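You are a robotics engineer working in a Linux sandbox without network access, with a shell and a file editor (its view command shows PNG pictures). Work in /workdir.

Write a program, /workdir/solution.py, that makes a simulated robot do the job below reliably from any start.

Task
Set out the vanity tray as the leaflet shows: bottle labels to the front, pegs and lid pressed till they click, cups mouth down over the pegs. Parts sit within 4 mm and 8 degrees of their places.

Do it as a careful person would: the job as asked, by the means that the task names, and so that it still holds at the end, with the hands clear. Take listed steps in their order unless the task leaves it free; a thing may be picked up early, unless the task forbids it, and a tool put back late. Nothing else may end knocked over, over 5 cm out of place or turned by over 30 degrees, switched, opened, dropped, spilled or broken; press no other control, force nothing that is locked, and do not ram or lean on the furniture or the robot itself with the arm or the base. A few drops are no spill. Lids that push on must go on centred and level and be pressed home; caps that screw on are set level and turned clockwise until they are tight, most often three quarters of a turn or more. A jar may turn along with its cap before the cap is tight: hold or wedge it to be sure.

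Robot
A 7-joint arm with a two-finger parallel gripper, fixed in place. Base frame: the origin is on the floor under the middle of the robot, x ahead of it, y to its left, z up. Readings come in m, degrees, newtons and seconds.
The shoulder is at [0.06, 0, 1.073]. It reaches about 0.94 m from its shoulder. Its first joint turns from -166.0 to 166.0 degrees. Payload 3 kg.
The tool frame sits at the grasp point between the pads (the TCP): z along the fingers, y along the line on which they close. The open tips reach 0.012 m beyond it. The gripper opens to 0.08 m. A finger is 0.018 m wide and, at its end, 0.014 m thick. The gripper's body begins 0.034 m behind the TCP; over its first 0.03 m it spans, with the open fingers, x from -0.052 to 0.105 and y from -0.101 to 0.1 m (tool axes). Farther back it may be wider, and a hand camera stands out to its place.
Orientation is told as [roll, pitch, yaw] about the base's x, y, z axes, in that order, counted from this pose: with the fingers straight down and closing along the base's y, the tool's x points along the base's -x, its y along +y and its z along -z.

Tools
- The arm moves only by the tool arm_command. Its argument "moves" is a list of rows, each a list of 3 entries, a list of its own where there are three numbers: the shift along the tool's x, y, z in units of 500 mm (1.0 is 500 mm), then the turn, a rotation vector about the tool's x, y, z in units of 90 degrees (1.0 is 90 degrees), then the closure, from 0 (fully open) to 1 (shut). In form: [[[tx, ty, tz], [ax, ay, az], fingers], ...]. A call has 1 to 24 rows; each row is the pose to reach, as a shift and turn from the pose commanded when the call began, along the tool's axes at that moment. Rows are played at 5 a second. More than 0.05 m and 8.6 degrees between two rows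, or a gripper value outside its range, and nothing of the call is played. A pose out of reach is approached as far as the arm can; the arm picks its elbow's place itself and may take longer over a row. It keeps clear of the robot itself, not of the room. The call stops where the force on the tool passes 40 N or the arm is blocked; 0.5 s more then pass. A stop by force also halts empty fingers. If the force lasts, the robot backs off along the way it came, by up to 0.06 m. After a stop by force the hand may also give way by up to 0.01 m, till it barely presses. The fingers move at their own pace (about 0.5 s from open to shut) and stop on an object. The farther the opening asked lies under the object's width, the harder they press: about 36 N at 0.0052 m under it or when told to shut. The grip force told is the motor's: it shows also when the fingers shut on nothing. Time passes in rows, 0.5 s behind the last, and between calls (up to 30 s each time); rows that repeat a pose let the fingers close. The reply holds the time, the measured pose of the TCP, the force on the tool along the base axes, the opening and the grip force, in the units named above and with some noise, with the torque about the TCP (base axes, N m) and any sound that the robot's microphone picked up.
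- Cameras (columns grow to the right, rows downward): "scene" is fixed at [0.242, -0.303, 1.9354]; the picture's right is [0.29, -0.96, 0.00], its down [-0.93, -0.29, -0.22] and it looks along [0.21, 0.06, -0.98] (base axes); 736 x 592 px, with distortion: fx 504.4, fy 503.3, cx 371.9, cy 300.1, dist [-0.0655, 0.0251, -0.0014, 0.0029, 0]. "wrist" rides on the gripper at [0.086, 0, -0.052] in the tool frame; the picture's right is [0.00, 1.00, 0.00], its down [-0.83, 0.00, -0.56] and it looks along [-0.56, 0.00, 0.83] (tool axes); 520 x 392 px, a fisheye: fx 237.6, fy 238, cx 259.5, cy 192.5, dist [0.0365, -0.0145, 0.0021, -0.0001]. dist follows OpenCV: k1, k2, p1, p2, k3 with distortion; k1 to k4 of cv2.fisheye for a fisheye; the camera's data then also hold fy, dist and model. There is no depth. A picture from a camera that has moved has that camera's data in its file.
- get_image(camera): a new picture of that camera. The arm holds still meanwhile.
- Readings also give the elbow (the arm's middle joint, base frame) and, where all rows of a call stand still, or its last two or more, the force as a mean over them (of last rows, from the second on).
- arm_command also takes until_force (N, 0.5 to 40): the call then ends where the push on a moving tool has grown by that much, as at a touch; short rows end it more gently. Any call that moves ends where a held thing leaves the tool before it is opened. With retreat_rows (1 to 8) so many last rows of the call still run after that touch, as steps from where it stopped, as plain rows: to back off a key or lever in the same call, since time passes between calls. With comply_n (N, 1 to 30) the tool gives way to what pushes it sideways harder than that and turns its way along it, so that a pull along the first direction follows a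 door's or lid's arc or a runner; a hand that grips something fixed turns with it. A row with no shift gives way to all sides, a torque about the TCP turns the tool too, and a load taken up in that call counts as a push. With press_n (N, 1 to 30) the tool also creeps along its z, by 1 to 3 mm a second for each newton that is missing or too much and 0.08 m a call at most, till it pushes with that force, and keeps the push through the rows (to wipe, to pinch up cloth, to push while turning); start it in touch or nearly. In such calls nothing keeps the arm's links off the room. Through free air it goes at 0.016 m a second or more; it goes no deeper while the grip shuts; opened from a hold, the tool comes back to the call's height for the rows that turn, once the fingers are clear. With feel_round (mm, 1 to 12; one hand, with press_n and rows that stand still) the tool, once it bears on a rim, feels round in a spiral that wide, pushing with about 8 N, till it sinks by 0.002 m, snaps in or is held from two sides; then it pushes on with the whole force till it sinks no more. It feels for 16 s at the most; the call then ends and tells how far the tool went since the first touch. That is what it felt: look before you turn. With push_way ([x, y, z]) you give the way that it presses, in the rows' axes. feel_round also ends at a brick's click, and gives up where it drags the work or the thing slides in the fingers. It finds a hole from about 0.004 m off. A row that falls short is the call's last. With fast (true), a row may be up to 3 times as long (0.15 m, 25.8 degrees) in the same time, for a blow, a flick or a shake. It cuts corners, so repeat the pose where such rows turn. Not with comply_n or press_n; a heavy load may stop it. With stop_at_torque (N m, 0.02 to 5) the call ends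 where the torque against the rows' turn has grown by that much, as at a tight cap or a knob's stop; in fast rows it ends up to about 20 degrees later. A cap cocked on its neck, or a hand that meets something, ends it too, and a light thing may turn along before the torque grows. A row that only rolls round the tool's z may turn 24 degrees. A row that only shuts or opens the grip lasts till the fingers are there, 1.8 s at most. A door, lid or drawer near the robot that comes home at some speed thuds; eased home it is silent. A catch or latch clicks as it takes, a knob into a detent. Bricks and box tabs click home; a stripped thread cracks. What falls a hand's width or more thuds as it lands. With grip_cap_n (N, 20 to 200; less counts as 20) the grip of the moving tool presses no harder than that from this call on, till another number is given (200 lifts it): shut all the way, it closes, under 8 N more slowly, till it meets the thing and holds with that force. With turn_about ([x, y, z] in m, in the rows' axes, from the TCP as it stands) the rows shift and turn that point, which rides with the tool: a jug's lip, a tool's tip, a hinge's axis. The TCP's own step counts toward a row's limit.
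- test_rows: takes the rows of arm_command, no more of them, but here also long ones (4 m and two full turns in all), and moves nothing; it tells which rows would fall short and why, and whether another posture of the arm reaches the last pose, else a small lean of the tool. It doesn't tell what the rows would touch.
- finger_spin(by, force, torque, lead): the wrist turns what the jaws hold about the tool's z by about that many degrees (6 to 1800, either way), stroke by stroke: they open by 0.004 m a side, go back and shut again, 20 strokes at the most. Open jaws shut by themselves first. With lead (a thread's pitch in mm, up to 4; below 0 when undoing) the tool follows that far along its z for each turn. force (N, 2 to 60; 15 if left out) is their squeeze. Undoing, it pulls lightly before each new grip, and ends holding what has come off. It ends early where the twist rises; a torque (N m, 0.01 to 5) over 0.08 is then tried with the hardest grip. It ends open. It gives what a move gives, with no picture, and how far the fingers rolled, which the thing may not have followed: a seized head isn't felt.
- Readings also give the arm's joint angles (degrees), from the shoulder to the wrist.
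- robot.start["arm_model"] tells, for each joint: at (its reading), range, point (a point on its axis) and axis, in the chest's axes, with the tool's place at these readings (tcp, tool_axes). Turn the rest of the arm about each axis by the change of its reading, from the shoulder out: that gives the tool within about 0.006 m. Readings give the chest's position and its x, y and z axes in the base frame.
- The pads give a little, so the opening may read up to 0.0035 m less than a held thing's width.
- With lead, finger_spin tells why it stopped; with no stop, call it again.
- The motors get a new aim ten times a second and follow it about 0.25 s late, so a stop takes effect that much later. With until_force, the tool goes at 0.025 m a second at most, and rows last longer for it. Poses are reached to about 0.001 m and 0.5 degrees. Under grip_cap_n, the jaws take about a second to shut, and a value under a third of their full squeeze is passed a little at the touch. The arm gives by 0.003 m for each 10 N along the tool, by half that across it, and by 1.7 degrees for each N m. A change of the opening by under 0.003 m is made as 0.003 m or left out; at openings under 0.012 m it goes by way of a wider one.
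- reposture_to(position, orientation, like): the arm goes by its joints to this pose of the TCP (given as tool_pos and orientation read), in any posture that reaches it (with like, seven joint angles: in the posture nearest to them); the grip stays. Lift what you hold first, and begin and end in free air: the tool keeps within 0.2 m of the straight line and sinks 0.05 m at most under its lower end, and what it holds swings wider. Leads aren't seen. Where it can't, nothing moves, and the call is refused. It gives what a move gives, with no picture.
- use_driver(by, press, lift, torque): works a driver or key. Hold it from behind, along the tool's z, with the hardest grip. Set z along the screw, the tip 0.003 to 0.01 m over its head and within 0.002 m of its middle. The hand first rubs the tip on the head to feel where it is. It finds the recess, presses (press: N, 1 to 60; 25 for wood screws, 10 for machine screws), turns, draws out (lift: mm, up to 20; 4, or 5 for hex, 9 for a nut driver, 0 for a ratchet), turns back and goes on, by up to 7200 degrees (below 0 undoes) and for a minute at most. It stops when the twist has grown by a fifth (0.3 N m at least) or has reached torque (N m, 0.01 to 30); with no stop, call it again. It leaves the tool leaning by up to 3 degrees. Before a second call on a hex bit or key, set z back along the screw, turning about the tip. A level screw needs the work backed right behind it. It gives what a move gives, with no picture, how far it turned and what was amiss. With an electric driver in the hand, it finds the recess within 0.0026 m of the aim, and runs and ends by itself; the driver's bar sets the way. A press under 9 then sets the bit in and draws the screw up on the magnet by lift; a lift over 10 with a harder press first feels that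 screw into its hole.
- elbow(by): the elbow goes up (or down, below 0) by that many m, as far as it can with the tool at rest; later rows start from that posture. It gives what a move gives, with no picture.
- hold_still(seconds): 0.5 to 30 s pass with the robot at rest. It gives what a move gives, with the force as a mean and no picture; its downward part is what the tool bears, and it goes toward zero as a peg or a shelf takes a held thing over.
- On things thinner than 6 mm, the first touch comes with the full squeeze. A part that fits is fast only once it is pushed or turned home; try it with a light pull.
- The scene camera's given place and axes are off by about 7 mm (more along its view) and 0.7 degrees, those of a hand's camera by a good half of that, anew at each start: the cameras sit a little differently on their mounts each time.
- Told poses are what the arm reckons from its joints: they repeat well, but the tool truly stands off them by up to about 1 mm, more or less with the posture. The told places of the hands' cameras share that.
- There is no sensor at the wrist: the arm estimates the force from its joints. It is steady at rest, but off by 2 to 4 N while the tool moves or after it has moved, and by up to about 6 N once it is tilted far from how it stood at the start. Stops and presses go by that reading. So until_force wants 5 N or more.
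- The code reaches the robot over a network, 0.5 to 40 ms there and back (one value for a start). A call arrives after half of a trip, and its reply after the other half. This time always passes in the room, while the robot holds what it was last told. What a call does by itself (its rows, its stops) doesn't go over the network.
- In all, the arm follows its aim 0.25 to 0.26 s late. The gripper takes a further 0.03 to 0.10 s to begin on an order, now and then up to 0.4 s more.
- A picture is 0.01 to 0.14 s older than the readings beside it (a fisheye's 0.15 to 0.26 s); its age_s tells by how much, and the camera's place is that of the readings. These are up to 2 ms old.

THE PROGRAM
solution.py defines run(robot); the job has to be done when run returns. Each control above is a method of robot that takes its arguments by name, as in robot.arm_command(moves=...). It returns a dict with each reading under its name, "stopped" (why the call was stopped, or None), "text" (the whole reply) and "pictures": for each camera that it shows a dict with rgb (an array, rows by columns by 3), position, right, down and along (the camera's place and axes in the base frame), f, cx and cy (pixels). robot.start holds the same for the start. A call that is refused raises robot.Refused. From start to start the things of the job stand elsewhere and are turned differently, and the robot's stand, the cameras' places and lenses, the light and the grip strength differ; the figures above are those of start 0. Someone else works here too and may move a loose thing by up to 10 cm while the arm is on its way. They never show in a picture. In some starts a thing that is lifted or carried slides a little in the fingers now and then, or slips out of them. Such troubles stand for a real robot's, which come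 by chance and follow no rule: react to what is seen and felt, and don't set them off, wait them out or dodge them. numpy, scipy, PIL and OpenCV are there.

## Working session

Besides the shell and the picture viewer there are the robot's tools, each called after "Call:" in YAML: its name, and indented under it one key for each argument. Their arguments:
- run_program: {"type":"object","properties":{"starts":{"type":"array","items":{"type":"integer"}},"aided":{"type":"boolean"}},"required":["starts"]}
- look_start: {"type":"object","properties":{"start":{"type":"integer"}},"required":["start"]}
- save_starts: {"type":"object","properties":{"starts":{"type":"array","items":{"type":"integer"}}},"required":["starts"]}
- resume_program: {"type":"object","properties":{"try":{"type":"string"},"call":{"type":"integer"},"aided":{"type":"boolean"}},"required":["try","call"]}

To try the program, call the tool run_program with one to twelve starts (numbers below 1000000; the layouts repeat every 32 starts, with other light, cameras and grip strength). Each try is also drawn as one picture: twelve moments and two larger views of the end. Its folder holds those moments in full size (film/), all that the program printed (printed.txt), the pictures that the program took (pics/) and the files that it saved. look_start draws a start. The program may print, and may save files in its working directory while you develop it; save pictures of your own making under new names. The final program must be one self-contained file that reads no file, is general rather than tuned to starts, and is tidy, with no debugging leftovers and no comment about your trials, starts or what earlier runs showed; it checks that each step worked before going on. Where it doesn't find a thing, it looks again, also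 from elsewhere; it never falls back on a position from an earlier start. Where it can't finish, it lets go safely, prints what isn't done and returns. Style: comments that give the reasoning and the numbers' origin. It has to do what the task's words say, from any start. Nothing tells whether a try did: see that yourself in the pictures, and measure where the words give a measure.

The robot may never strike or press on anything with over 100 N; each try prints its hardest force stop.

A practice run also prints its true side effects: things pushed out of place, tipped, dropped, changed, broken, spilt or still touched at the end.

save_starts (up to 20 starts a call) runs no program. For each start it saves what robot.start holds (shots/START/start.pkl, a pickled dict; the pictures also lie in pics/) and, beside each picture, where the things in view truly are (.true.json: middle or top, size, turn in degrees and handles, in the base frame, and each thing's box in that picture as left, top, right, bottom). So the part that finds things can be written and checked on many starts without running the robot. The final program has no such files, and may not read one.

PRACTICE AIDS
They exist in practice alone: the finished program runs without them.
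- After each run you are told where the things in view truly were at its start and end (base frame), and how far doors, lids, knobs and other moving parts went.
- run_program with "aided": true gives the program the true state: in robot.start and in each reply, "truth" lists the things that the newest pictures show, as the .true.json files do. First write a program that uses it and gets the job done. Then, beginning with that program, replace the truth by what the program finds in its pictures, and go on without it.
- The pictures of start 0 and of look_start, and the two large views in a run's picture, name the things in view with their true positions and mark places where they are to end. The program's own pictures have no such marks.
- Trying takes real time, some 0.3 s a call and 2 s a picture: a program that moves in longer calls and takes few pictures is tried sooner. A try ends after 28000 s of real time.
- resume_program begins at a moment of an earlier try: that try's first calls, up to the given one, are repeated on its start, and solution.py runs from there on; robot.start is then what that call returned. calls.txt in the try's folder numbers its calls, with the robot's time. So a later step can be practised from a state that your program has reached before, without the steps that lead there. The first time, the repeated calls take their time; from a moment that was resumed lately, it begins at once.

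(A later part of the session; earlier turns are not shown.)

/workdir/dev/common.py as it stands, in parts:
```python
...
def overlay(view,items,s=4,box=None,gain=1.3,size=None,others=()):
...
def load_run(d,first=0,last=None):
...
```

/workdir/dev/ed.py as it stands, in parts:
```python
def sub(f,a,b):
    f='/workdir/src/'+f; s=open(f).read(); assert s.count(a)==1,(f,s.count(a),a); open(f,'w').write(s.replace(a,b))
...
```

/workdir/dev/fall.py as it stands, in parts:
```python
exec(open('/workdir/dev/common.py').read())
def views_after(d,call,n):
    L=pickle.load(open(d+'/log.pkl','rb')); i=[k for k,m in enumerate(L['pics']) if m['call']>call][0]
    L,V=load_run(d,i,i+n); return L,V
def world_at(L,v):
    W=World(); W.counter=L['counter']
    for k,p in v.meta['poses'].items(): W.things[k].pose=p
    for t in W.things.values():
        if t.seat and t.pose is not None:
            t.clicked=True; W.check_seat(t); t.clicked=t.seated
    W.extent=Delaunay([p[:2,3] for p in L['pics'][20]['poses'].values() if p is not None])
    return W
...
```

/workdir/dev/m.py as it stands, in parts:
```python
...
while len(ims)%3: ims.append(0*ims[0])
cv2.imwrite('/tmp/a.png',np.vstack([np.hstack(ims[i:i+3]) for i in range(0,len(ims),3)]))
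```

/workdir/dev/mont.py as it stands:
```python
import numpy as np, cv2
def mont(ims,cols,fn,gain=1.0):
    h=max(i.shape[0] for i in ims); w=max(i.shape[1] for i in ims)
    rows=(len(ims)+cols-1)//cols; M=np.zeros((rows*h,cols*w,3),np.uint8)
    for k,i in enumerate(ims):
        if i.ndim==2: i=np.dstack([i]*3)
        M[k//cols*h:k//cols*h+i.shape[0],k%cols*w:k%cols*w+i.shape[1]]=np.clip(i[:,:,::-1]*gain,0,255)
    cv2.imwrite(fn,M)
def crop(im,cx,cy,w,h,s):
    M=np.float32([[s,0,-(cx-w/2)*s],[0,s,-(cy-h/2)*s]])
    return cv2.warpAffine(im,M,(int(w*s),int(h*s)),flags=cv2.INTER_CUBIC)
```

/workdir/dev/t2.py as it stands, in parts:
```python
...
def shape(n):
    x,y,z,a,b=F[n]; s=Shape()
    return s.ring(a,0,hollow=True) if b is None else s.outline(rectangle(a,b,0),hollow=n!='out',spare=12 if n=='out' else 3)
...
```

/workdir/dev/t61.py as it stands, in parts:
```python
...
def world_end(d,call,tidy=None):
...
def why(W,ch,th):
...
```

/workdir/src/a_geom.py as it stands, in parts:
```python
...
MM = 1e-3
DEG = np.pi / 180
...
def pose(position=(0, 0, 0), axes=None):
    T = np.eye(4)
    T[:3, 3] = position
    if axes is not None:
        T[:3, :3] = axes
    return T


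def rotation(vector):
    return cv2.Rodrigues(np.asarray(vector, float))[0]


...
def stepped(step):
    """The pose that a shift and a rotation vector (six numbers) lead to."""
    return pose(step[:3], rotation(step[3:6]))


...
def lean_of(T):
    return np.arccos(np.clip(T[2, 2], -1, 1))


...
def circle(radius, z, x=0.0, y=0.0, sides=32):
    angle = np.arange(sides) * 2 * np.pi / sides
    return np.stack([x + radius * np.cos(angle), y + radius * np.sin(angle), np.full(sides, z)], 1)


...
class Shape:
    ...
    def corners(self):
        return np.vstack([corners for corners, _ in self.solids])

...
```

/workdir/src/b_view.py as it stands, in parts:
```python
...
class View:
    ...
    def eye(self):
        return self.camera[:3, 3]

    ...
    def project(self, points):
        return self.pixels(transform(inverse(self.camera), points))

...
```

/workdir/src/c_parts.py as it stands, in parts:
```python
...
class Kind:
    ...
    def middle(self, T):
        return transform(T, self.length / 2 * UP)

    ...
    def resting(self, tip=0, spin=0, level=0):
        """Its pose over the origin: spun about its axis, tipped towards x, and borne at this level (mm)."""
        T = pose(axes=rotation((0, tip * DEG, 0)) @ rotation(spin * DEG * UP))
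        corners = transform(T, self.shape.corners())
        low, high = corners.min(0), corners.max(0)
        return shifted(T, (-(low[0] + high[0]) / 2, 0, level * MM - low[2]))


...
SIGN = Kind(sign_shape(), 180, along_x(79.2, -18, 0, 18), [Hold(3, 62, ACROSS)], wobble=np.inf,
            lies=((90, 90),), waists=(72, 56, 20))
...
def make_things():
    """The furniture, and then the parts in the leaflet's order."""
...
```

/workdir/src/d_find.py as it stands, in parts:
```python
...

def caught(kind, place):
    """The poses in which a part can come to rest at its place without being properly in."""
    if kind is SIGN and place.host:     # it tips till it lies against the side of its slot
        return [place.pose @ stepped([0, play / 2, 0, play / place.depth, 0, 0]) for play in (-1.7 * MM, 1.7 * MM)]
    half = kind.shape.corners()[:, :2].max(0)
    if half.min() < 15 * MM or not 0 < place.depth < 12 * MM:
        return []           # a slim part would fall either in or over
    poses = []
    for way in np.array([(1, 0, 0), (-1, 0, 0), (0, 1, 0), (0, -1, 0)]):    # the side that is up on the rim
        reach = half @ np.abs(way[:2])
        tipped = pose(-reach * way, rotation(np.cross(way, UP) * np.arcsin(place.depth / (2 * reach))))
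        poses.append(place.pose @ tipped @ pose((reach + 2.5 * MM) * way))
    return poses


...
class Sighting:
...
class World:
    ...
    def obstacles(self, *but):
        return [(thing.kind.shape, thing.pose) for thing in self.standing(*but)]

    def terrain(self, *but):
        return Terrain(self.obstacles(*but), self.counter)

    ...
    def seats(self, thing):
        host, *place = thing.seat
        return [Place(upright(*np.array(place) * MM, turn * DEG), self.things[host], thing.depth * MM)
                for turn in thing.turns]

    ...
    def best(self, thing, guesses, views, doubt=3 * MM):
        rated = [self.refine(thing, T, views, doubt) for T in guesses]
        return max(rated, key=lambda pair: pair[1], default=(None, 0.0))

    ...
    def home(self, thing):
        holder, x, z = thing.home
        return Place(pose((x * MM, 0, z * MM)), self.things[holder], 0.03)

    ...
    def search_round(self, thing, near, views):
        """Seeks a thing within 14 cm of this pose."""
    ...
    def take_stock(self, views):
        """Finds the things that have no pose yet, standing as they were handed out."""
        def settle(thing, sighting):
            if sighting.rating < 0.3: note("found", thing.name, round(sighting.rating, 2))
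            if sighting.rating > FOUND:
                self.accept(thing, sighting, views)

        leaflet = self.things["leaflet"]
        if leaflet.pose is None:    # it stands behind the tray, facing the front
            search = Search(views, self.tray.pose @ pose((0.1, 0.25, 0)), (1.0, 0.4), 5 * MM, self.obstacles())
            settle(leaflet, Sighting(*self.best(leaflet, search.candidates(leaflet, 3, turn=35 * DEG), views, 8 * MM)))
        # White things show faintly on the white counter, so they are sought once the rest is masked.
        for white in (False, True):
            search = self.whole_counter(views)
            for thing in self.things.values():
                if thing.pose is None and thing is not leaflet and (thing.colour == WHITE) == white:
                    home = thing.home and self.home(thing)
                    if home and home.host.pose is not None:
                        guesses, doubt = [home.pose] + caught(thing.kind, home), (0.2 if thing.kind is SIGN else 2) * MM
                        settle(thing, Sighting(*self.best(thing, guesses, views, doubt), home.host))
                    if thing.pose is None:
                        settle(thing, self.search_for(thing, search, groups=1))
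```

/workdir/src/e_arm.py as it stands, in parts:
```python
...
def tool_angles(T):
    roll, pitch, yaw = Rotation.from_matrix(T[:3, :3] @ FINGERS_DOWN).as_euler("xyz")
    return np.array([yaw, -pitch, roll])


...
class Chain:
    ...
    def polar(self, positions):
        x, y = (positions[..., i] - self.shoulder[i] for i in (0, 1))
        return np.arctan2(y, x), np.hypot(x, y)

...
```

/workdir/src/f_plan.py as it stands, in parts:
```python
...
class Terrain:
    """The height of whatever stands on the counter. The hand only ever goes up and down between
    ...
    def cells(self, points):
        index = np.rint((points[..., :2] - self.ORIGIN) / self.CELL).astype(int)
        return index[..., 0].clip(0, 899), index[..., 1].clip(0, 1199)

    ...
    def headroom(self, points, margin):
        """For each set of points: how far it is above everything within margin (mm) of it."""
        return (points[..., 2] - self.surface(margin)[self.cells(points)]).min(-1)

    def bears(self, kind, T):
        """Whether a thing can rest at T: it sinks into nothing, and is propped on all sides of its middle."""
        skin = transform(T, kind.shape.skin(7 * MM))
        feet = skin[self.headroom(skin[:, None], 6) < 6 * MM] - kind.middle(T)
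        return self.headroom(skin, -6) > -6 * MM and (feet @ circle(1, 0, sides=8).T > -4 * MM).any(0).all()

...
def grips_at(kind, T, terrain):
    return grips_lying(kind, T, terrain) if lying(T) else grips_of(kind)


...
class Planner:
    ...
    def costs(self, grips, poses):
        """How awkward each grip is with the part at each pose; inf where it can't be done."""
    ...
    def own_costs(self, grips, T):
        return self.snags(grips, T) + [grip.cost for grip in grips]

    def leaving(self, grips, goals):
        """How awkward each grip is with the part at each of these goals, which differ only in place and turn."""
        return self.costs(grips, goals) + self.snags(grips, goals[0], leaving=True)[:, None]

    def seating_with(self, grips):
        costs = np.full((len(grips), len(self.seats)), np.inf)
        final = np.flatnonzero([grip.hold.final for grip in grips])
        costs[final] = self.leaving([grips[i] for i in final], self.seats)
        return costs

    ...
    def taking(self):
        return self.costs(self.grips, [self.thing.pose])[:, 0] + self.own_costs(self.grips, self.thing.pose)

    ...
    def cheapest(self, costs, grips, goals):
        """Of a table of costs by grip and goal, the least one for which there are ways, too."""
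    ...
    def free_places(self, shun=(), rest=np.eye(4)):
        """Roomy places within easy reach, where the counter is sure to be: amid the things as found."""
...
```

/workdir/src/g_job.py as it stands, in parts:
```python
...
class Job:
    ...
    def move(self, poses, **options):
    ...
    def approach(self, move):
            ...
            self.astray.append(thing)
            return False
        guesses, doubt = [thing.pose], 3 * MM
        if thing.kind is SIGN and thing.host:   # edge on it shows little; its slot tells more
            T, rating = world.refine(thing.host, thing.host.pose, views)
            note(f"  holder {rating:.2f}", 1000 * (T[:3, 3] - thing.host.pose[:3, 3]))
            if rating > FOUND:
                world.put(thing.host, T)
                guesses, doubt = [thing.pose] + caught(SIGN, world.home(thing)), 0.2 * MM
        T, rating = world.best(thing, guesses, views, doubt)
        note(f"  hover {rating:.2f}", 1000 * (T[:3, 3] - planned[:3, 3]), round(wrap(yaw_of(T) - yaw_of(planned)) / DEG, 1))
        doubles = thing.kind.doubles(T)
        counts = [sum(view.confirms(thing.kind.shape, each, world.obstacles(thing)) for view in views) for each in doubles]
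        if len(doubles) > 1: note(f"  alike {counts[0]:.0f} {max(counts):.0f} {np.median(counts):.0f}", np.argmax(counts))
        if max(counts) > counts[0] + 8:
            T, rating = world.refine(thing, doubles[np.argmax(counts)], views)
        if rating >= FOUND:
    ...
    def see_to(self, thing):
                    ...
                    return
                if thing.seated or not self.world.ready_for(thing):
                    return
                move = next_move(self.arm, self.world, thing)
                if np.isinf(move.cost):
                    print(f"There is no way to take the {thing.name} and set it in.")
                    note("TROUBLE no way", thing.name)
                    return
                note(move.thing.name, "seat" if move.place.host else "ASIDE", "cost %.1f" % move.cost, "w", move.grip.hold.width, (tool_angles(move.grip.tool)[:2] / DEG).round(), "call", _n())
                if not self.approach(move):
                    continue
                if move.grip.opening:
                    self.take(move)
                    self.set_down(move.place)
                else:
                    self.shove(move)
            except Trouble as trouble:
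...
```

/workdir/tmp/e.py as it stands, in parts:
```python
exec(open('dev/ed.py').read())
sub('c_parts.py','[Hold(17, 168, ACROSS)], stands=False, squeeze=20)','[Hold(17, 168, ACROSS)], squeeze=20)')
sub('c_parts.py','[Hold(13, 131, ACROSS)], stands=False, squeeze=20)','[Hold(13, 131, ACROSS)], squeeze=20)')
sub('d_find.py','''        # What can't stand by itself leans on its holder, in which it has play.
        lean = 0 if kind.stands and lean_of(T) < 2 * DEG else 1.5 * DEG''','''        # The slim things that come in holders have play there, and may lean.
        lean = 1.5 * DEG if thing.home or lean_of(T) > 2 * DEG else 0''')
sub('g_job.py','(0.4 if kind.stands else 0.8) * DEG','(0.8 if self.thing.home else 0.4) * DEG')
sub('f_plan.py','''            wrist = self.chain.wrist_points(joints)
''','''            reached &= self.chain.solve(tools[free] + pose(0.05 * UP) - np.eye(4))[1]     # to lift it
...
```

```bash
cd /workdir; python3 dev/t61.py 033_start12 100 "right peg"; python3 dev/t61.py 033_start13 106 "right peg";  python3 dev/t61.py 033_start13 148 "right peg"; cat > dev/m2.py <<'E'
# RUN NAME calls...: zoomed overlays of a thing, with the pose known next
import sys; args=sys.argv[1:]; sys.argv=sys.argv[:1]
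exec(open('/workdir/dev/common.py').read())
L,views=load_run('runs/'+args[0]); th=make_things()[args[1]]; ims=[]
for n in args[2:]:
    n,_,m=n.partition(':')
    v=min(views,key=lambda v:abs(v.meta['call']-int(n))); w=min(views,key=lambda v:abs(v.meta['call']-int(m or n)))
    T=w.meta['poses'][args[1]]; c=v.project(th.kind.middle(T)[None])[0][0]
    s=v.focal[0]*th.kind.length*1.3/np.linalg.norm(v.eye-T[:3,3])*2
    im=overlay(v,[(th.kind.shape,T)],s=400/s,box=(c[0],c[1],s,s)); cv2.putText(im,str(v.meta['call']),(5,20),0,0.7,(255,0,0),2); ims.append(im)
mont(ims,4,'/tmp/a.png')
E
python3 dev/m2.py 033_start13 "right peg" 66:109 70:109 109 112 150 153 192 233 276 319 360 620
```

```text
right peg polar [0.06 0.78] axis vs bearing -4 grips 1080 feasible 0
 reached 573 margin 0 wrist 553
  []
  -> right cup stand 0.3 (0>0); seat 0.3 (8>8)
right peg polar [0.03 0.63] axis vs bearing -2 grips 1080 feasible 0
 reached 824 margin 0 wrist 824
  []
  -> left cup stand 0.0 (0>0); seat 0.0 (0>0)
right peg polar [-0.08  0.63] axis vs bearing -155 grips 54 feasible 54
 reached 54 margin 54 wrist 54
  [(-16, 0, 31, np.float64(7.8)), (-4, 0, 31, np.float64(3.6)), (8, 0, 31, np.float64(7.3)), (-44, 0, 31, np.float64(10.5)), (-32, 0, 31, np.float64(9.8)), (-16, 0, 31, np.float64(7.8)), (-4, 0, 31, np.float64(3.6)), (8, 0, 31, np.float64(3.8)), (-20, 0, 31, np.float64(6.2)), (-8, 0, 31, np.float64(2.3)), (4, 0, 31, np.float64(2.1)), (16, 0, 31, np.float64(2.8)), (-48, 0, 31, np.float64(10.2)), (-36, 0, 31, np.float64(5.2)), (-24, 0, 31, np.float64(4.7)), (-12, 0, 31, np.float64(4.1)), (0, 0, 31, np.float64(3.3)), (12, 0, 31, np.float64(4.1))]
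  -> SHOVE 2.6 (32>32); SHOVE 2.3 (32>32); SHOVE 2.6 (32>32); SHOVE 2.3 (32>32); SHOVE 2.6 (32>32); SHOVE 2.3 (32>32)
```

View /tmp/a.png

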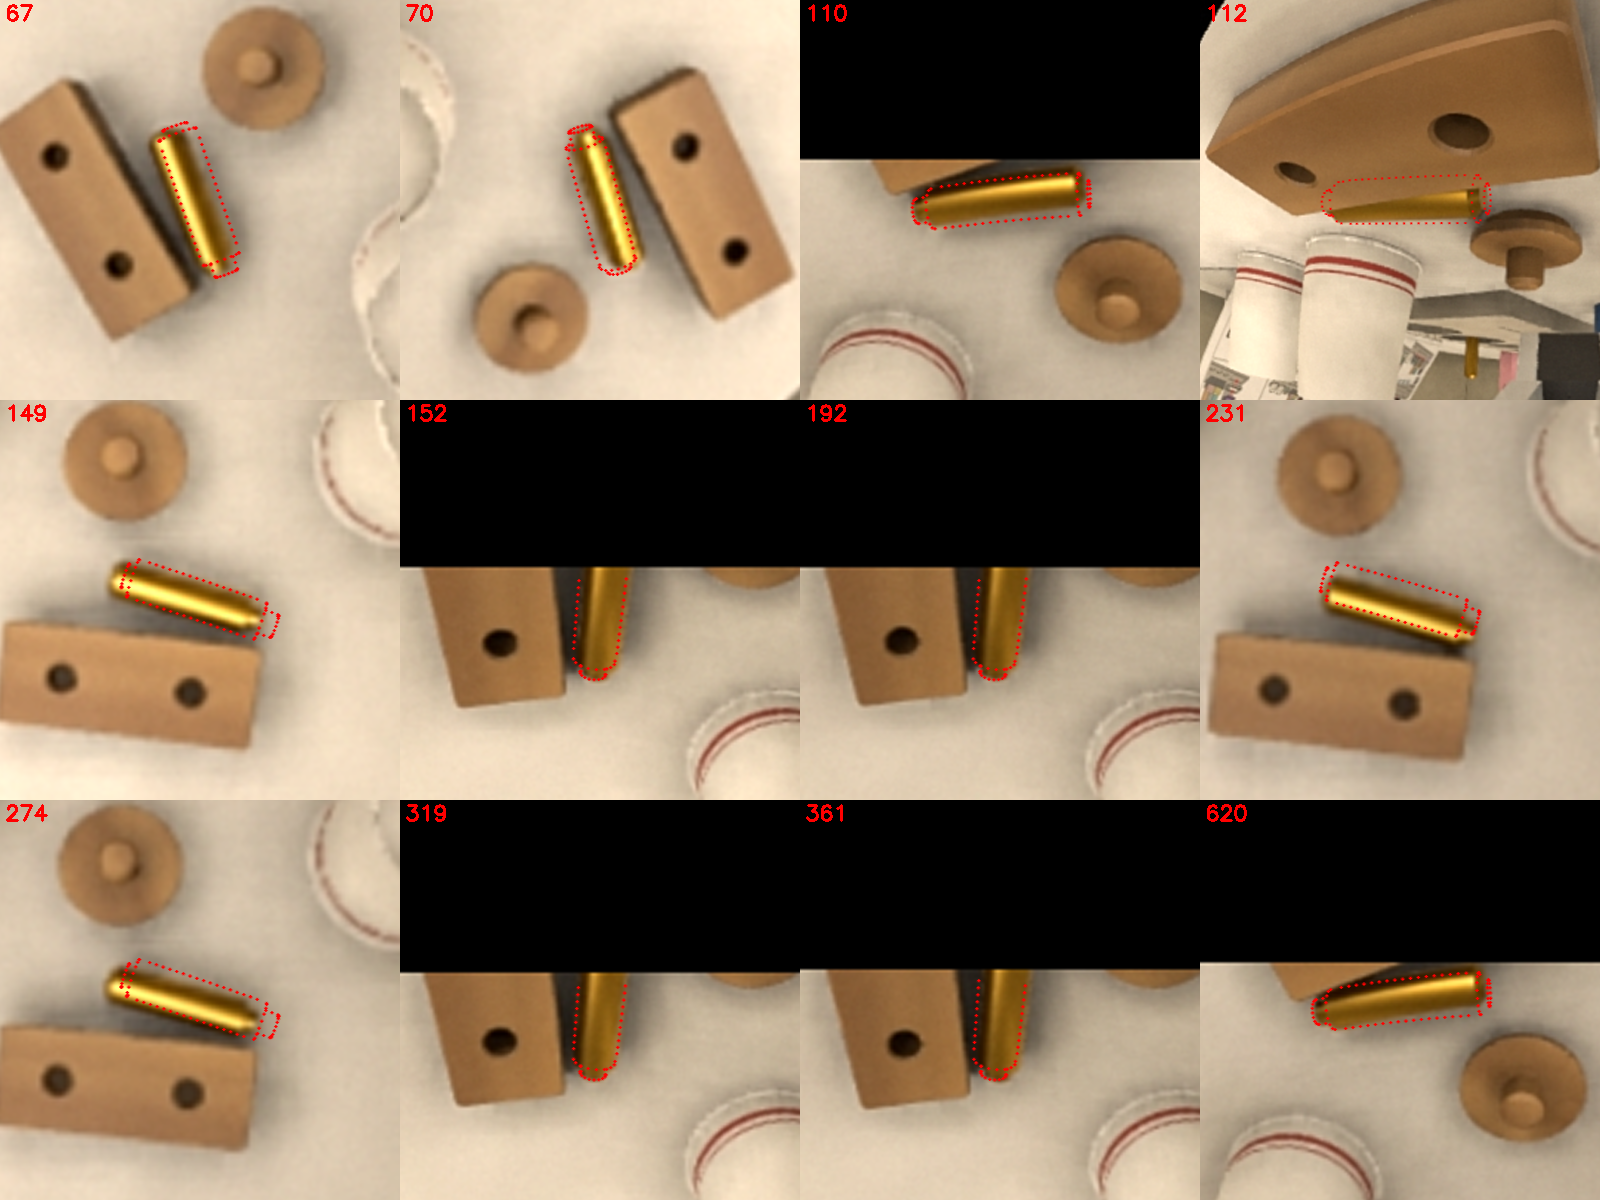

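```bash
cd /workdir; cat dev/t14.py | head -40; cat > dev/t65.py <<'E'
import sys; a65=sys.argv[1:]; sys.argv=sys.argv[:1]
exec(open('/workdir/dev/t61.py').read())
W,ch=world_end(a65[0],int(a65[1]),a65[2]); th=W.things[a65[2]]
P=why(W,ch,th); kind,T=th.kind,th.pose
rest = max((kind.resting(tip, spin + turn) for tip, spin in kind.lies for turn in (range(0, 360, 2) if kind.shape.cones else (0, 180))), key=lambda rest: rest[2, :3] @ T[2, :3])
places=P.free_places(rest=rest); print(places, [ch.chain.polar(np.array([*p,0])) for p in places])
spots=P.spots(places,rest)
again = grips_at(kind, spots[0], Terrain([], W.counter)); print(len(again))
onward = P.seating_with(again).min(1); print('seat',np.isfinite(onward).sum())
stood = P.leaving(again, P.spots(places, np.eye(4))).min(1); print('stood',np.isfinite(stood).sum())
onward = np.minimum(onward, stood + kind.wobble + 4)+P.own_costs(again, spots[0]); print(np.isfinite(onward).sum())
second = onward.argsort()[:16]; print(onward[second])
later=(P.costs([again[i] for i in second], spots) + onward[second, None]).min(0); print('later',later.round(1))
first = np.flatnonzero(np.isfinite(P.taking)); grips=[P.grips[i] for i in first]
if grips:
  lv=P.leaving(grips,spots); print('leaving',lv.min(0).round(1))
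  c=P.taking[first,None]+lv+later; print(np.sort(c.ravel())[:20].round(1)); print(P.cheapest(c,grips,spots))
H=W.terrain().height-W.counter
im=cv2.applyColorMap(np.uint8(np.clip(H/0.12,0,1)**.5*255),cv2.COLORMAP_JET)
for p in places: i,j=P.terrain.cells(np.array([*p,0])); cv2.circle(im,(int(j),int(i)),5,(255,255,255),1)
cv2.imwrite('/tmp/a.png',cv2.resize(im[200:750,250:1000][::-1,::-1],None,fx=1.5,fy=1.5))
E
python3 dev/t65.py 033_start13 148 "right peg"
```

```text
exec(open('/workdir/dev/common.py').read())
class FakeArm:
    def __init__(s,ch): s.chain=ch; s.go(pose((0.55,0,1.05),tool_axes(0)))
    def go(s,T): s.tool=T; s.joints=s.chain.solve(T[None])[0][0]
    def after(s,m): s.go(over(m.thing,m.place.pose@m.grip.tool,m.grip.opening))
def world_of(n):
    poses,counter,start=pickle.load(open(f'tmp/world{n}.pkl','rb'))
    W=World(); W.counter=counter; ch=Chain(start)
    tr=truth_of(pickle.load(open(SURVEYS[n]+'/log.pkl','rb')))
    for k,T in poses.items():
        th=W.things[k]; th.pose=T
        if th.kind is BOTTLE: th.pose=T@upright(0,0,0,-truth_err(th,tr)[1]*DEG)
    W.extent=Delaunay([t.pose[:2,3] for t in W.things.values()])
    return W,FakeArm(ch)
def plan_all(W,ch,until=None):
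    out=[]
    for th in W.things.values():
        if not th.seat: continue
        if th.name==until: break
        for k in range(5):
            m=next_move(ch,W,th)
            if m.grip is None: out.append('%s NONE'%th.name); th.pose=W.seats(th)[0].pose; break
            if m.place.host is None:
                out.append('[%s: %s aside %.1f t%.0f]'%(th.name,m.thing.name,m.cost,tool_angles(m.grip.tool)[1]/DEG)); m.thing.pose=m.place.pose; ch.after(m); continue
            if m.cost>6.6 or k: out.append('%s %.1f t%.0f'%(th.name,m.cost,tool_angles(m.grip.tool)[1]/DEG))
            th.pose=m.place.pose; ch.after(m); break
        th.seated=True
    return out
if __name__=='__main__' and len(sys.argv)>1:
  for n in map(int,sys.argv[1:]):
    t0=time.time(); W,ch=world_of(n); out=plan_all(W,ch)
    print(n,'%.0fs'%(time.time()-t0),'r=%.2f'%ch.chain.polar(W.tray.pose[:3,3])[1],'; '.join(out).replace('aside','a'))
right peg polar [-0.08  0.63] axis vs bearing -155 grips 54 feasible 54
 reached 54 margin 54 wrist 54
  [(-16, 0, 31, np.float64(7.8)), (-4, 0, 31, np.float64(3.6)), (8, 0, 31, np.float64(7.3)), (-44, 0, 31, np.float64(10.5)), (-32, 0, 31, np.float64(9.8)), (-16, 0, 31, np.float64(7.8)), (-4, 0, 31, np.float64(3.6)), (8, 0, 31, np.float64(3.8)), (-20, 0, 31, np.float64(6.2)), (-8, 0, 31, np.float64(2.3)), (4, 0, 31, np.float64(2.1)), (16, 0, 31, np.float64(2.8)), (-48, 0, 31, np.float64(10.2)), (-36, 0, 31, np.float64(5.2)), (-24, 0, 31, np.float64(4.7)), (-12, 0, 31, np.float64(4.1)), (0, 0, 31, np.float64(3.3)), (12, 0, 31, np.float64(4.1))]
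[array([0.55, 0.44]), array([0.64 , 0.335]), array([0.4  , 0.575]), array([0.58, 0.02])] [(np.float64(0.7313705868733386), np.float64(0.6586410630988626)), (np.float64(0.5234971328919839), np.float64(0.6699179427362727)), (np.float64(1.0364613192287286), np.float64(0.6680165042871321)), (np.float64(0.038235873204027784), np.float64(0.5205804932957055))]
280
seat 6
stood 8
10
[ 3.1666  3.1666  4.6062  4.6062  4.9274 11.193  15.693  16.7696 18.2391 20.2696     inf     inf     inf     inf     inf     inf]
later [inf inf inf inf inf inf inf inf inf inf inf inf inf inf inf inf inf inf inf inf inf inf inf inf inf inf inf inf inf inf inf inf inf inf inf inf inf inf inf inf inf inf
 inf inf inf inf inf inf]
leaving [0.3 6.  6.  1.  2.5 0.  1.  inf 6.  0.3 1.  0.3 inf inf inf 6.  0.3 1.  6.  inf inf 2.5 0.  1.  inf inf 2.5 inf inf 6.1 inf inf 2.5 inf inf inf inf inf inf inf inf inf
 inf inf inf inf inf inf]
[inf inf inf inf inf inf inf inf inf inf inf inf inf inf inf inf inf inf inf inf]
(inf, None, 0)
```

```bash
cd /workdir; cp /tmp/a.png /tmp/b.png; python3 dev/t65.py 033_start12 103 "right peg"; python3 dev/m2.py 033_start12 "right peg" 68:105 71:105 74:105 77:105; python3 -c "
import cv2,numpy as np
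a=cv2.imread('/tmp/a.png');b=cv2.imread('/tmp/b.png'); b=cv2.copyMakeBorder(b,0,0,0,a.shape[1]-b.shape[1],0); cv2.imwrite('/tmp/a.png',np.vstack([a,b]))"
```

```text
right peg polar [-0.04  0.77] axis vs bearing -160 grips 0 feasible 0Traceback (most recent call last):
  File "/workdir/dev/t65.py", line 6, in <module>
    places=P.free_places(rest=rest); print(places, [ch.chain.polar(np.array([*p,0])) for p in places])
           ^^^^^^^^^^^^^
AttributeError: 'NoneType' object has no attribute 'free_places'
```

View /tmp/a.png

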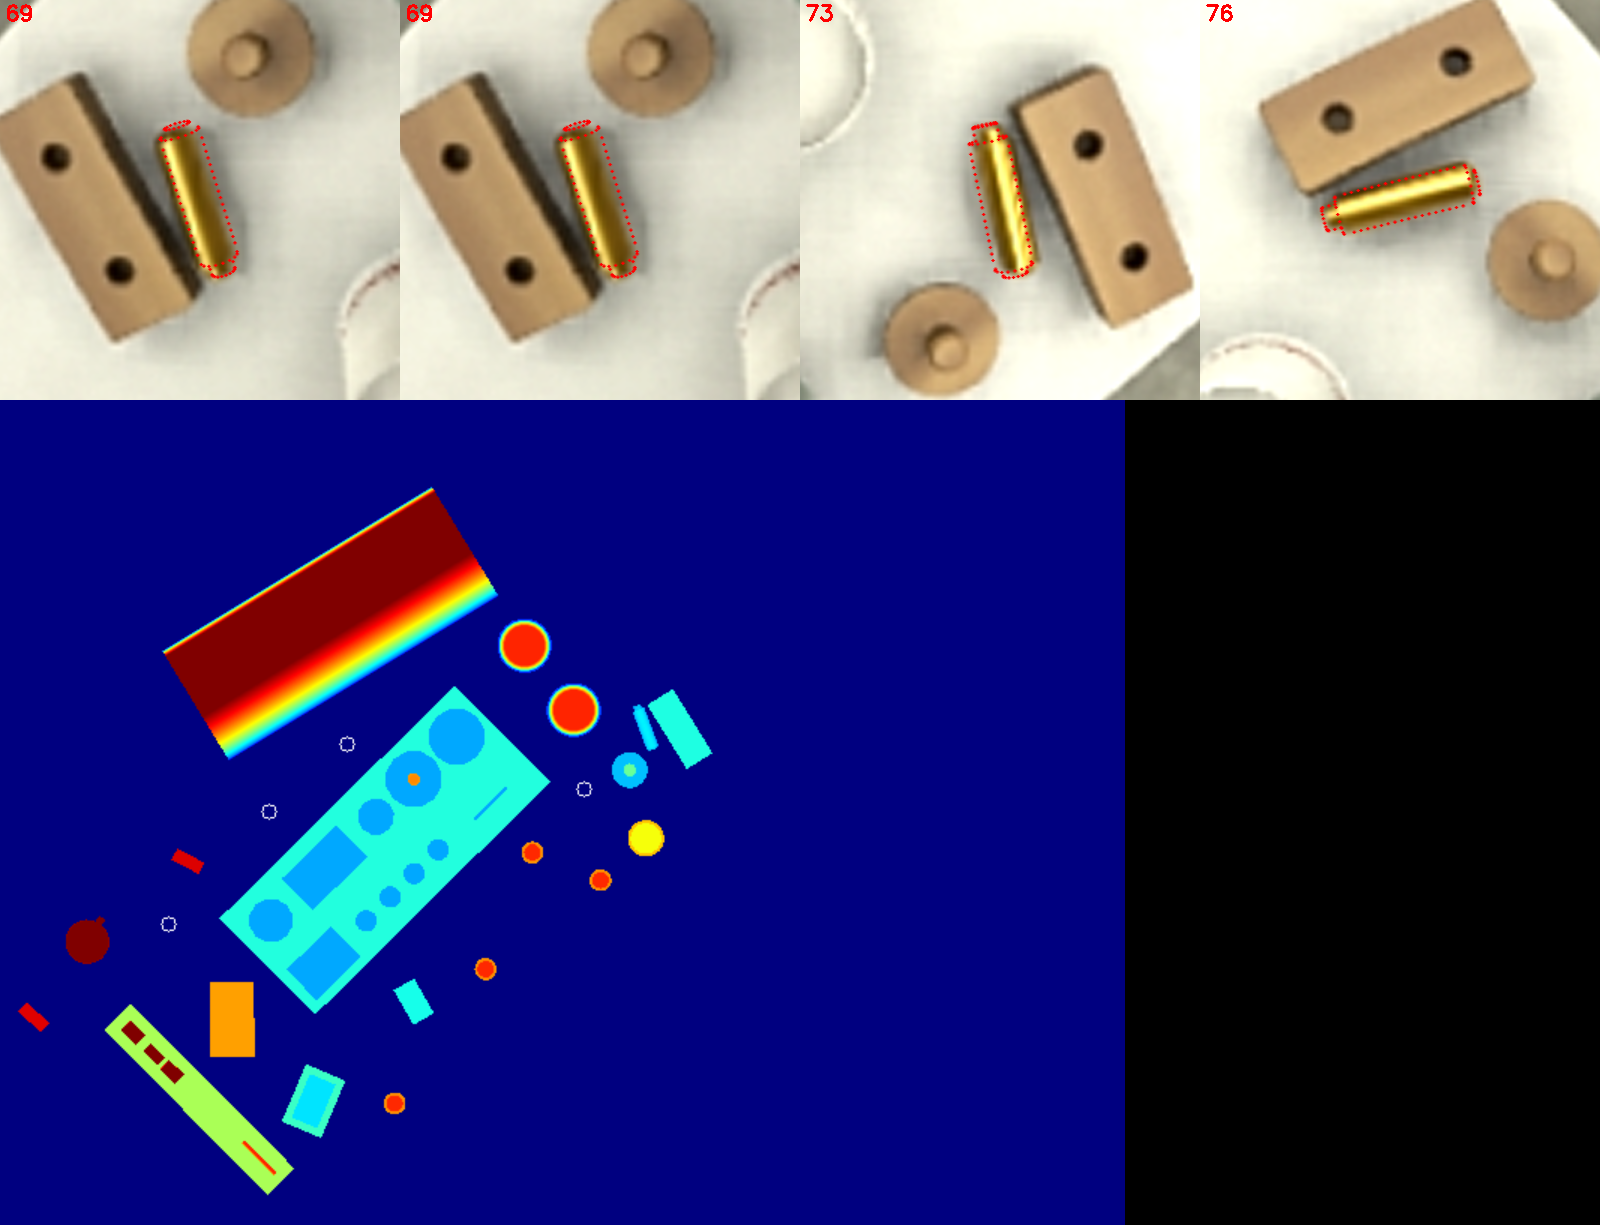

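```bash
cd /workdir; cat dev/t55.py; cat dev/t62.py; ls tmp | head -80; cat src/e_arm.py
```

```text
# offline: relocating what fell
import sys; args=sys.argv[1:]
exec(open('/workdir/dev/fall.py').read())
cases=pickle.load(open('tmp/falls.pkl','rb'))
verbose='-v' in args
if not verbose: note=lambda *w:None
ims=[]
for i in [int(a) for a in args if a[0]!='-'] or range(len(cases)):
    d,c,n,k,tr=cases[i]; L,V=views_after(d,c-1 if False else c,k); W=world_at(L,V[0]); th=W.things[n]; th.seated=False; t0=time.time()
    for o in W.things.values():
        if o.seated: o.host=W.things[o.seat[0]]
    S=W.search_round(th,th.pose,V); r=S.rating; ok=S.host and S.host.name
    if S.pose is not None: W.accept(th,S,V)
    print(i,n,k,ok,'%.2f'%r,'lean %.0f'%(lean_of(th.pose)/DEG),tr and tr['tilt'],tr and ((th.kind.middle(th.pose)-tr['centre'])*1000).round(),'%.0fs'%(time.time()-t0),flush=True)
    ims.append(np.hstack([judge(v,th.kind.shape,th.pose,260,W.obstacles(th),1.15) for v in V[:2]]))
while len(ims)%3: ims.append(ims[0]*0)
cv2.imwrite('/tmp/a%s.png'%os.environ.get('N',''),np.vstack([np.hstack(ims[i:i+3]) for i in range(0,len(ims),3)])[...,::-1])
# planner on all real lying poses, with the earlier parts seated
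import sys; A=sys.argv[1:]; sys.argv=sys.argv[:1]
exec(open('/workdir/dev/t61.py').read())
import re
def gather():
    cases=[]
    for f in sorted(glob.glob('runs/0[2-9]*/log.pkl')):
        d=f.split('/')[1]
        if int(d[:3])<25: continue
        L=pickle.load(open(f,'rb')); P=L['pics']
        if len(P)<20: continue
        first=next((p['poses'] for p in P if all(v is not None for v in p['poses'].values())),None)
        if first is None: continue
        seq=[p['poses'] for p in P]+[{k:v[0] for k,v in L['end'].items()}]; last={}
        for ps in seq:
            for n,T in ps.items():
                if T is not None and lying(T) and (n not in last or gap(T,last[n])[0]>0.02):
                    last[n]=T; cases.append((d,n,T,first,L['counter'],L['start']))
    return cases
if not os.path.exists('tmp/lying.pkl') or '-g' in A: pickle.dump(gather(),open('tmp/lying.pkl','wb'))
cases=pickle.load(open('tmp/lying.pkl','rb'))
def setup(i):
    d,n,T,first,counter,start=cases[i]
    W=World(); W.counter=counter
    for k,p in first.items(): W.things[k].pose=p
    W.extent=Delaunay([p[:2,3] for p in first.values()])
    for t in W.things.values():
        if t.name==n: break
        if t.seat: t.pose=W.seats(t)[0].pose; t.clicked=True; W.check_seat(t)
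    W.things[n].pose=T
    if n=="sign": W.things[n].turns=(0,180)
    return W,FakeArm(Chain(start)),W.things[n]
if __name__=='__main__':
  idx=[int(a) for a in A if a[0]!='-'] or range(len(cases))
  if '-e' in A: idx=idx[::2]
  if '-o' in A: idx=idx[1::2]
  for i in idx:
    W,ch,th=setup(i); t0=time.time(); p=transform(inverse(W.tray.pose),th.kind.middle(th.pose))*1000; l=round(lean_of(th.pose)/DEG)
    if '-w' in A: why(W,ch,th)
    print(i,cases[i][0][:3],th.name,p.round(),l,'|',chain_of(W,ch,th),'%.0fs'%(time.time()-t0),flush=True)
a.png
a.py
b.png
bottles.pkl
cal0.pkl
carries.pkl
d1.pkl
d2.pkl
e.py
falls.pkl
lying.pkl
m0.png
m1.png
m2.png
m3.png
o.png
o1
o1.txt
o2
p_cup.py
p_cup2.py
p_feel.py
p_sign.py
q.py
src_old
t13a.txt
t13b.txt
world0.pkl
world1.pkl
world10.pkl
world11.pkl
world2.pkl
world3.pkl
world4.pkl
world5.pkl
world6.pkl
world7.pkl
world8.pkl
world9.pkl


# ----------------------------------------------------------------------------------------------
# The arm
# ----------------------------------------------------------------------------------------------

FINGERS_DOWN = np.diag([-1.0, 1.0, -1.0])   # the tool's axes at orientation [0, 0, 0]
FULL_OPENING = 0.08
# The open pads' black faces on the camera's side, as measured: the middle of their tips, and their span.
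PAD_TIPS, PAD_SPAN = np.array([9, 0, 8.35]) * MM, 97.4 * MM
STRETCHED = 27 * DEG    # joint 4 where upper arm and forearm are in line
SWIVEL = 0.25           # the elbow's readiness to swing aside, which it must near a straight wrist


class Trouble(Exception):
    """A step did not go as planned; whoever asked for it looks again and tries anew."""


def tool_axes(yaw, tilt=0.0, roll=0.0):
    """Fingers down, then tilted so that the hand leans to its camera's side, then turned by yaw."""
    return Rotation.from_euler("xyz", [roll, -tilt, yaw]).as_matrix() @ FINGERS_DOWN


def tool_angles(T):
    roll, pitch, yaw = Rotation.from_matrix(T[:3, :3] @ FINGERS_DOWN).as_euler("xyz")
    return np.array([yaw, -pitch, roll])


def finger_shape(opening):
    """Both fingers in the tool frame: pads with straight backs, on links that slant outwards."""
    shape, half = Shape(), opening / MM / 2
    for side in (-1, 1):
        def section(inner, outer, z, width=18.0):
            return rectangle(width, outer - inner, z, y=side * (half + (inner + outer) / 2))
        shape.solid(section(0, 14, 12), section(0, 15, -7))
        shape.solid(section(0, 15, -7), section(12, 26, -22, 21))
        shape.solid(section(12, 26, -22, 21), section(12, 26, -34, 21))
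    return shape


def hand_shape(spare=0.0):
    """The hand without its fingers in the tool frame, larger by spare (mm) on all sides."""
    def section(x0, x1, width, z):
        return rectangle(x1 - x0 + 2 * spare, width + 2 * spare, z + spare, x=(x0 + x1) / 2)
    shape = Shape()
    shape.solid(section(-21, 21, 204, -34), section(-32, 32, 204, -100))    # body
    shape.solid(section(-52, 0, 36, -45), section(-52, 0, 36, -100))        # box on its back
    shape.solid(section(66, 108, 36, -38), section(66, 108, 36, -90))       # camera
    shape.solid(section(20, 80, 24, -62), section(20, 80, 24, -100))        # its bracket
    shape.solid(section(-45, 45, 200, -100), section(-45, 45, 200, -150))   # flange, grip, cable
    return shape.solid(circle(46 + spare, -150, sides=12), circle(46 + spare, -290, sides=12))


# What of the hand its own camera sees: the underside of the body.
PALM = Shape().solid(rectangle(46, 204, -34), rectangle(50, 204, -60))


def place_by_pads(views):
    """The camera's place in the tool frame, from how the wide open pads look to it."""
    def end_of_black(start, way):
        line = (start + np.outer(np.arange(0, 12, 0.05), way)) * MM
        grey = np.median([view.sample(view.project(transform(view.tool, line))[0]).mean(1) for view in views], 0)
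        return line[gaussian_filter1d(grey, 8, order=1).argmax()]

    left, right = (end_of_black((9, 43 * side, 0), (0, side, 0))[1] for side in (-1, 1))
    tip = np.mean([end_of_black((9, 45 * side, 3), (0, 0, 1))[2] for side in (-1, 1)])
    eye = transform(inverse(views[0].tool), views[0].eye)
    return PAD_TIPS + (eye - (PAD_TIPS[0], (left + right) / 2, tip)) * PAD_SPAN / (right - left)


class Chain:
    """The arm's kinematics, for many poses at once, with the elbow up (joint 3 near zero)."""

    def __init__(self, start):
        model, chest = start["arm_model"], np.array(start["chest position"])
        self.at = np.radians(model["at"])
        self.low, self.high = np.radians(model["range"]).T
        self.points = np.array(model["point"]) + chest
        self.axes = unit(np.array(model["axis"], float))
        self.tool = pose(np.array(model["tcp"]) + chest, np.array(model["tool_axes"]).T)
        self.shoulder = self.points[1]

    def forward(self, joints):
        """Tool positions and axes, and a point on each joint's axis with its direction."""
        R, t = np.tile(np.eye(3), (len(joints), 1, 1)), np.zeros((len(joints), 3))
        points, axes = [], []
        for point, axis, angle in zip(self.points, self.axes, (joints - self.at).T):
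            points.append(R @ point + t)
            axes.append(R @ axis)
            R = R @ Rotation.from_rotvec(np.outer(angle, axis)).as_matrix()
            t = points[-1] - R @ point
        return R @ self.tool[:3, 3] + t, R @ self.tool[:3, :3], np.stack(points, 1), np.stack(axes, 1)

    def polar(self, positions):
        x, y = (positions[..., i] - self.shoulder[i] for i in (0, 1))
        return np.arctan2(y, x), np.hypot(x, y)

    def solve(self, tools, spare=True):
        """Joint angles for these tool poses, and which of them are reached, with room to spare."""
        bearing = self.polar(tools[:, :3, 3])[0]
        joints = np.tile(np.radians([0, 20, 0, 110, 0, 50, 0.0]), (len(tools), 1))
        joints[:, 0] = bearing
        joints[:, 6] = bearing - np.arctan2(-tools[:, 0, 1], tools[:, 1, 1])
        miss, busy = np.zeros(len(tools)), np.arange(len(tools))
        for _ in range(40):
            position, R, points, axes = self.forward(joints[busy])
            turn = Rotation.from_matrix(tools[busy, :3, :3] @ R.transpose(0, 2, 1)).as_rotvec()
            error = np.hstack([tools[busy, :3, 3] - position, 0.3 * turn])
            miss[busy] = np.linalg.norm(error, axis=1)
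            J = np.concatenate([np.cross(axes, position[:, None] - points), 0.3 * axes], 2)
            J[:, 2] *= SWIVEL
            damped = J.transpose(0, 2, 1) @ J + (2e-5 + 0.01 * miss[busy, None, None]) * np.eye(6)
            step = (J @ np.linalg.solve(damped, error[..., None]))[..., 0]
            step[:, 2] *= SWIVEL
            joints[busy] += step / np.maximum(1, np.abs(step).max(1) / 0.4)[:, None]
            joints[busy, 3] = joints[busy, 3].clip(STRETCHED + 3 * DEG, None)
            busy = busy[miss[busy] > 0.3 * MM]
            if not len(busy):
                break
        middle = (self.low + self.high) / 2
        joints = middle + wrap(joints - middle)
        room = np.minimum(joints - self.low, self.high - joints)
        return joints, (miss < 0.5 * MM) & (room.min(1) > spare * 4 * DEG) & (room[:, 6] > spare * 10 * DEG)

    def wrist_points(self, joints):
        """Points on the underside of the wrist housing and the forearm, taken as a row of balls."""
        _, _, points, axes = self.forward(joints)
        ball = np.vstack([circle(np.cos(a), -np.sin(a), sides=n)
                          for a, n in ((0, 12), (0.6, 10), (1.1, 6), (np.pi / 2, 1))])
        # How far back along the forearm, how far to its side, and the radius (m).
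        balls = [(0, -0.01, 0.054), (0, 0.04, 0.056), (0, 0.085, 0.056), (0.06, 0.09, 0.045),
                 (0.13, 0.07, 0.045), (0.2, 0.02, 0.06), (0.27, 0, 0.062)]
        return np.concatenate([(points[:, 5] - back * axes[:, 4] + side * axes[:, 5])[:, None]
                               + radius * ball for back, side, radius in balls], 1)


class Arm:
    """Moves the tool through poses given in the base frame, and takes the hand's pictures."""

    def __init__(self, robot):
        self.robot = robot
        self.chain = Chain(robot.start)
        self.state = robot.start
        self.opening = self.width       # what the fingers are asked for with the next rows
        self.aimed = self.tool          # the commanded pose, from which the next rows count
        self.clicked = False
        told = robot.start["pictures"]["wrist"]
        axes = Rotation.from_matrix(np.transpose([told["right"], told["down"], told["along"]]))
        self.mount = inverse(self.tool) @ pose(told["position"], axes.as_matrix())

    @property
    def tool(self):
        roll, pitch, yaw = np.radians(self.state["orientation"])
        return pose(self.state["tool_pos"], tool_axes(yaw, -pitch, roll))

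    @property
    def joints(self):
        return np.radians(self.state["joint angles"])

    @property
    def width(self):
        return self.state["width"]

    @property
    def alarmed(self):
        """Whether the last call ended because the fingers felt nothing between them any more."""
        return "left the tool" in (self.state["stopped"] or "")

    def look(self):
        # The camera's told pose and the tool's disagree by a millimetre or two. It is the tool
        # that has to get somewhere, so the camera's pose is reckoned from the tool's.
        picture = self.robot.get_image(camera="wrist")["pictures"]["wrist"]
        return View(picture, self.tool, self.mount, self.width)

    def raised(self, height):
        return shifted(self.aimed, height * UP)

    def command(self, poses, **options):
        """Plays one row for each pose; tells whether it got to the last one unstopped."""
        closure = float(np.clip(1 - self.opening / FULL_OPENING, 0, 1))
        steps = [inverse(self.aimed) @ T for T in poses]
        self.state = self.robot.arm_command(moves=[
            [(T[:3, 3] / 0.5).tolist(), (Rotation.from_matrix(T[:3, :3]).as_rotvec() / (90 * DEG)).tolist(), closure]
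            for T in steps], **options)
        self.clicked |= any(sound in str(self.state.get("heard")) for sound in ("snap", "click"))
        stop, tool = self.state["stopped"] or "", self.tool
        # No reading tells the commanded pose, and the joints stick, so that the measured one strays
        # from it by some tenths of a millimetre. It is reckoned from both: the longer the move,
        # the less the rows are to be trusted.
        reckoned, trust = poses[-1], 0.75 - np.linalg.norm(steps[-1][:3, 3]) / 0.2
        if "on the row's line" in stop:
            line = [between(A, B, share) for A, B in zip([self.aimed] + poses, poses) for share in np.linspace(0, 1, 9)]
            reckoned = min(line, key=lambda T: np.linalg.norm(T[:3, 3] - tool[:3, 3]))
        elif stop or gap(tool, reckoned)[0] > 2 * MM:
            trust = 0
        self.aimed = between(tool, reckoned, max(trust, 0))
        distance, angle = gap(tool, poses[-1])
        return not stop and distance < 8 * MM and angle < 3 * DEG

    def follow(self, poses, stride=0.045, **options):
        """Goes straight from pose to pose; tells whether it got to the last one unstopped."""
        path = []
        for A, B in zip([self.aimed] + poses, poses):
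            distance, angle = gap(A, B)
            count = int(max(distance / stride, angle / (8.1 * DEG))) + 1
            path += [between(A, B, share) for share in np.arange(1, count + 1) / count]
        path.append(path[-1])   # a still row, so that the next picture, which is old, shows no motion
        return all(self.command(path[first:first + 24], **options) for first in range(0, len(path), 24))

    def set_opening(self, opening, **options):
        self.opening = opening
        self.command([self.aimed] * 2, **options)

    def feel_round(self, force, spiral):
        """Feels round on a rim for the hole, and then presses straight down."""
        self.command([self.aimed] * 24, press_n=force, feel_round=spiral, push_way=(-self.aimed[2, :3]).tolist())

    def rest(self, seconds):
        self.state = self.robot.hold_still(seconds=seconds)

    def tidy_posture(self):
        """Goes back to the posture that the plans assume, since the wrist's housing swings with
        the elbow. With joint steps of 30 degrees, the tool strays by about 8 mm on the way."""
        for _ in range(3):
            joints, reached = self.chain.solve(self.tool[None])
            drift = joints[0] - self.joints
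            swing = np.linalg.norm(self.chain.wrist_points(joints) - self.chain.wrist_points(self.joints[None]), axis=2)
            if not reached[0] or swing.max() < 0.02:
                return
            like = self.joints + drift / max(np.abs(drift).max() / (30 * DEG), 1)
            try:
                self.state = self.robot.reposture_to(position=self.state["tool_pos"], like=np.degrees(like).tolist(),
                                                     orientation=self.state["orientation"])
            except self.robot.Refused:
                return      # the posture that it has reaches this pose as well
            self.aimed = self.tool
```

```bash
cd /workdir; cp -r src bak/src_033; cat dev/ed.py; cat dev/fall.py | head -40; grep -n "def lying" -A4 src/a_geom.py; python3 - <<'E'
exec(open('dev/ed.py').read())
sub('d_find.py','''def caught(kind, place):
    """The poses in which a part can come to rest at its place without being properly in."""
    if kind is SIGN and place.host:     # it tips till it lies against the side of its slot
        return [place.pose @ stepped([0, play / 2, 0, play / place.depth, 0, 0]) for play in (-1.7 * MM, 1.7 * MM)]
    half = kind.shape.corners()[:, :2].max(0)
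''','''def tipped_in_slot(place):
    """The poses of the sign when it has tipped till it lies against a side of its slot."""
    return [place.pose @ stepped([0, play / 2, 0, play / place.depth, 0, 0]) for play in (-1.7 * MM, 1.7 * MM)]


def caught(kind, place):
    """The poses in which a part can come to rest at its place without being properly in."""
    if kind is SIGN and place.host:
        poses = tipped_in_slot(place)
        # With one corner in the slot, which is 62 mm long, and its lower edge on the slot's end.
        for side, slope in product((-1, 1), np.radians(range(12, 44, 6))):
            inside = min(place.depth / np.sin(slope), 62 * MM * np.cos(slope))
            on_end = pose((side * 31 * MM, 0, place.depth), rotation((0, -side * slope, 0)))
            poses.append(place.pose @ on_end @ pose((side * (30 * MM - inside), 0, 0)))
        return poses
    half = kind.shape.corners()[:, :2].max(0)
''')
sub('d_find.py','''                        guesses, doubt = [home.pose] + caught(thing.kind, home), (0.2 if thing.kind is SIGN else 2) * MM
                        settle(thing, Sighting(*self.best(thing, guesses, views, doubt), home.host))
''','''                        guesses, doubt = (tipped_in_slot(home), 0.2 * MM) if thing.kind is SIGN else ([], 2 * MM)
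                        settle(thing, Sighting(*self.best(thing, [home.pose] + guesses, views, doubt), home.host))
''')
sub('g_job.py','[thing.pose] + caught(SIGN, world.home(thing)), 0.2 * MM','[thing.pose] + tipped_in_slot(world.home(thing)), 0.2 * MM')
sub('f_plan.py','return self.headroom(skin, -6) > -6 * MM and','return self.headroom(skin, -6) > -3 * MM and')
sub('g_job.py','(tool_angles(move.grip.tool)[:2] / DEG).round()','(tool_angles(move.thing.pose @ move.grip.tool)[:2] / DEG).round()')
E
cat > dev/t66.py <<'E'
# offline search_round after a given call: RUN CALL NAME NVIEWS
import sys; args=sys.argv[1:]
exec(open('/workdir/dev/fall.py').read())
d,c,n,k=args[0],int(args[1]),args[2],int(args[3])
L,V=views_after(d,c,k); W=world_at(L,V[0]); th=W.things[n]; th.seated=False
if len(args)>4: th.pose=W.seats(th)[0].pose; th.host=W.tray
S=W.search_round(th,th.pose,V); print([v.meta['call'] for v in V],S.rating,S.host and S.host.name,lean_of(S.pose)/DEG,th.kind.middle(S.pose))
mont([overlay(v,[(th.kind.shape,S.pose)],size=400,others=W.obstacles(th)) for v in V],4,'/tmp/a.png')
E
python3 dev/t66.py 033_start13 1319 sign 2;  python3 dev/t66.py 033_start12 64 "right peg" 4
```

```text
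def sub(f,a,b):
    f='/workdir/src/'+f; s=open(f).read(); assert s.count(a)==1,(f,s.count(a),a); open(f,'w').write(s.replace(a,b))
def between(f,a,b,new):
    f='/workdir/src/'+f; s=open(f).read(); i=s.index(a); j=s.index(b,i) if b else len(s); open(f,'w').write(s[:i]+new+s[j:])
exec(open('/workdir/dev/common.py').read())
def views_after(d,call,n):
    L=pickle.load(open(d+'/log.pkl','rb')); i=[k for k,m in enumerate(L['pics']) if m['call']>call][0]
    L,V=load_run(d,i,i+n); return L,V
def world_at(L,v):
    W=World(); W.counter=L['counter']
    for k,p in v.meta['poses'].items(): W.things[k].pose=p
    for t in W.things.values():
        if t.seat and t.pose is not None:
            t.clicked=True; W.check_seat(t); t.clicked=t.seated
    W.extent=Delaunay([p[:2,3] for p in L['pics'][20]['poses'].values() if p is not None])
    return W
def around(v,p,w=150,s=2.5):
    c=v.project(np.array(p)[None])[0][0]; return crop((v.rgb*1.2).clip(0,255).astype(np.uint8),c[0],c[1],w,w,s)
72:def lying(T):
73-    return lean_of(T) > 45 * DEG
74-
75-
76-def wrap(angle, period=2 * np.pi):Traceback (most recent call last):
  File "/workdir/dev/t66.py", line 5, in <module>
    L,V=views_after(d,c,k); W=world_at(L,V[0]); th=W.things[n]; th.seated=False
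        ~~~~~~~~~~~^^^^^^^
  File "<string>", line 3, in views_after
FileNotFoundError: [Errno 2] No such file or directory: '033_start13/log.pkl'
Traceback (most recent call last):
  File "/workdir/dev/t66.py", line 5, in <module>
    L,V=views_after(d,c,k); W=world_at(L,V[0]); th=W.things[n]; th.seated=False
        ~~~~~~~~~~~^^^^^^^
  File "<string>", line 3, in views_after
FileNotFoundError: [Errno 2] No such file or directory: '033_start12/log.pkl'
```

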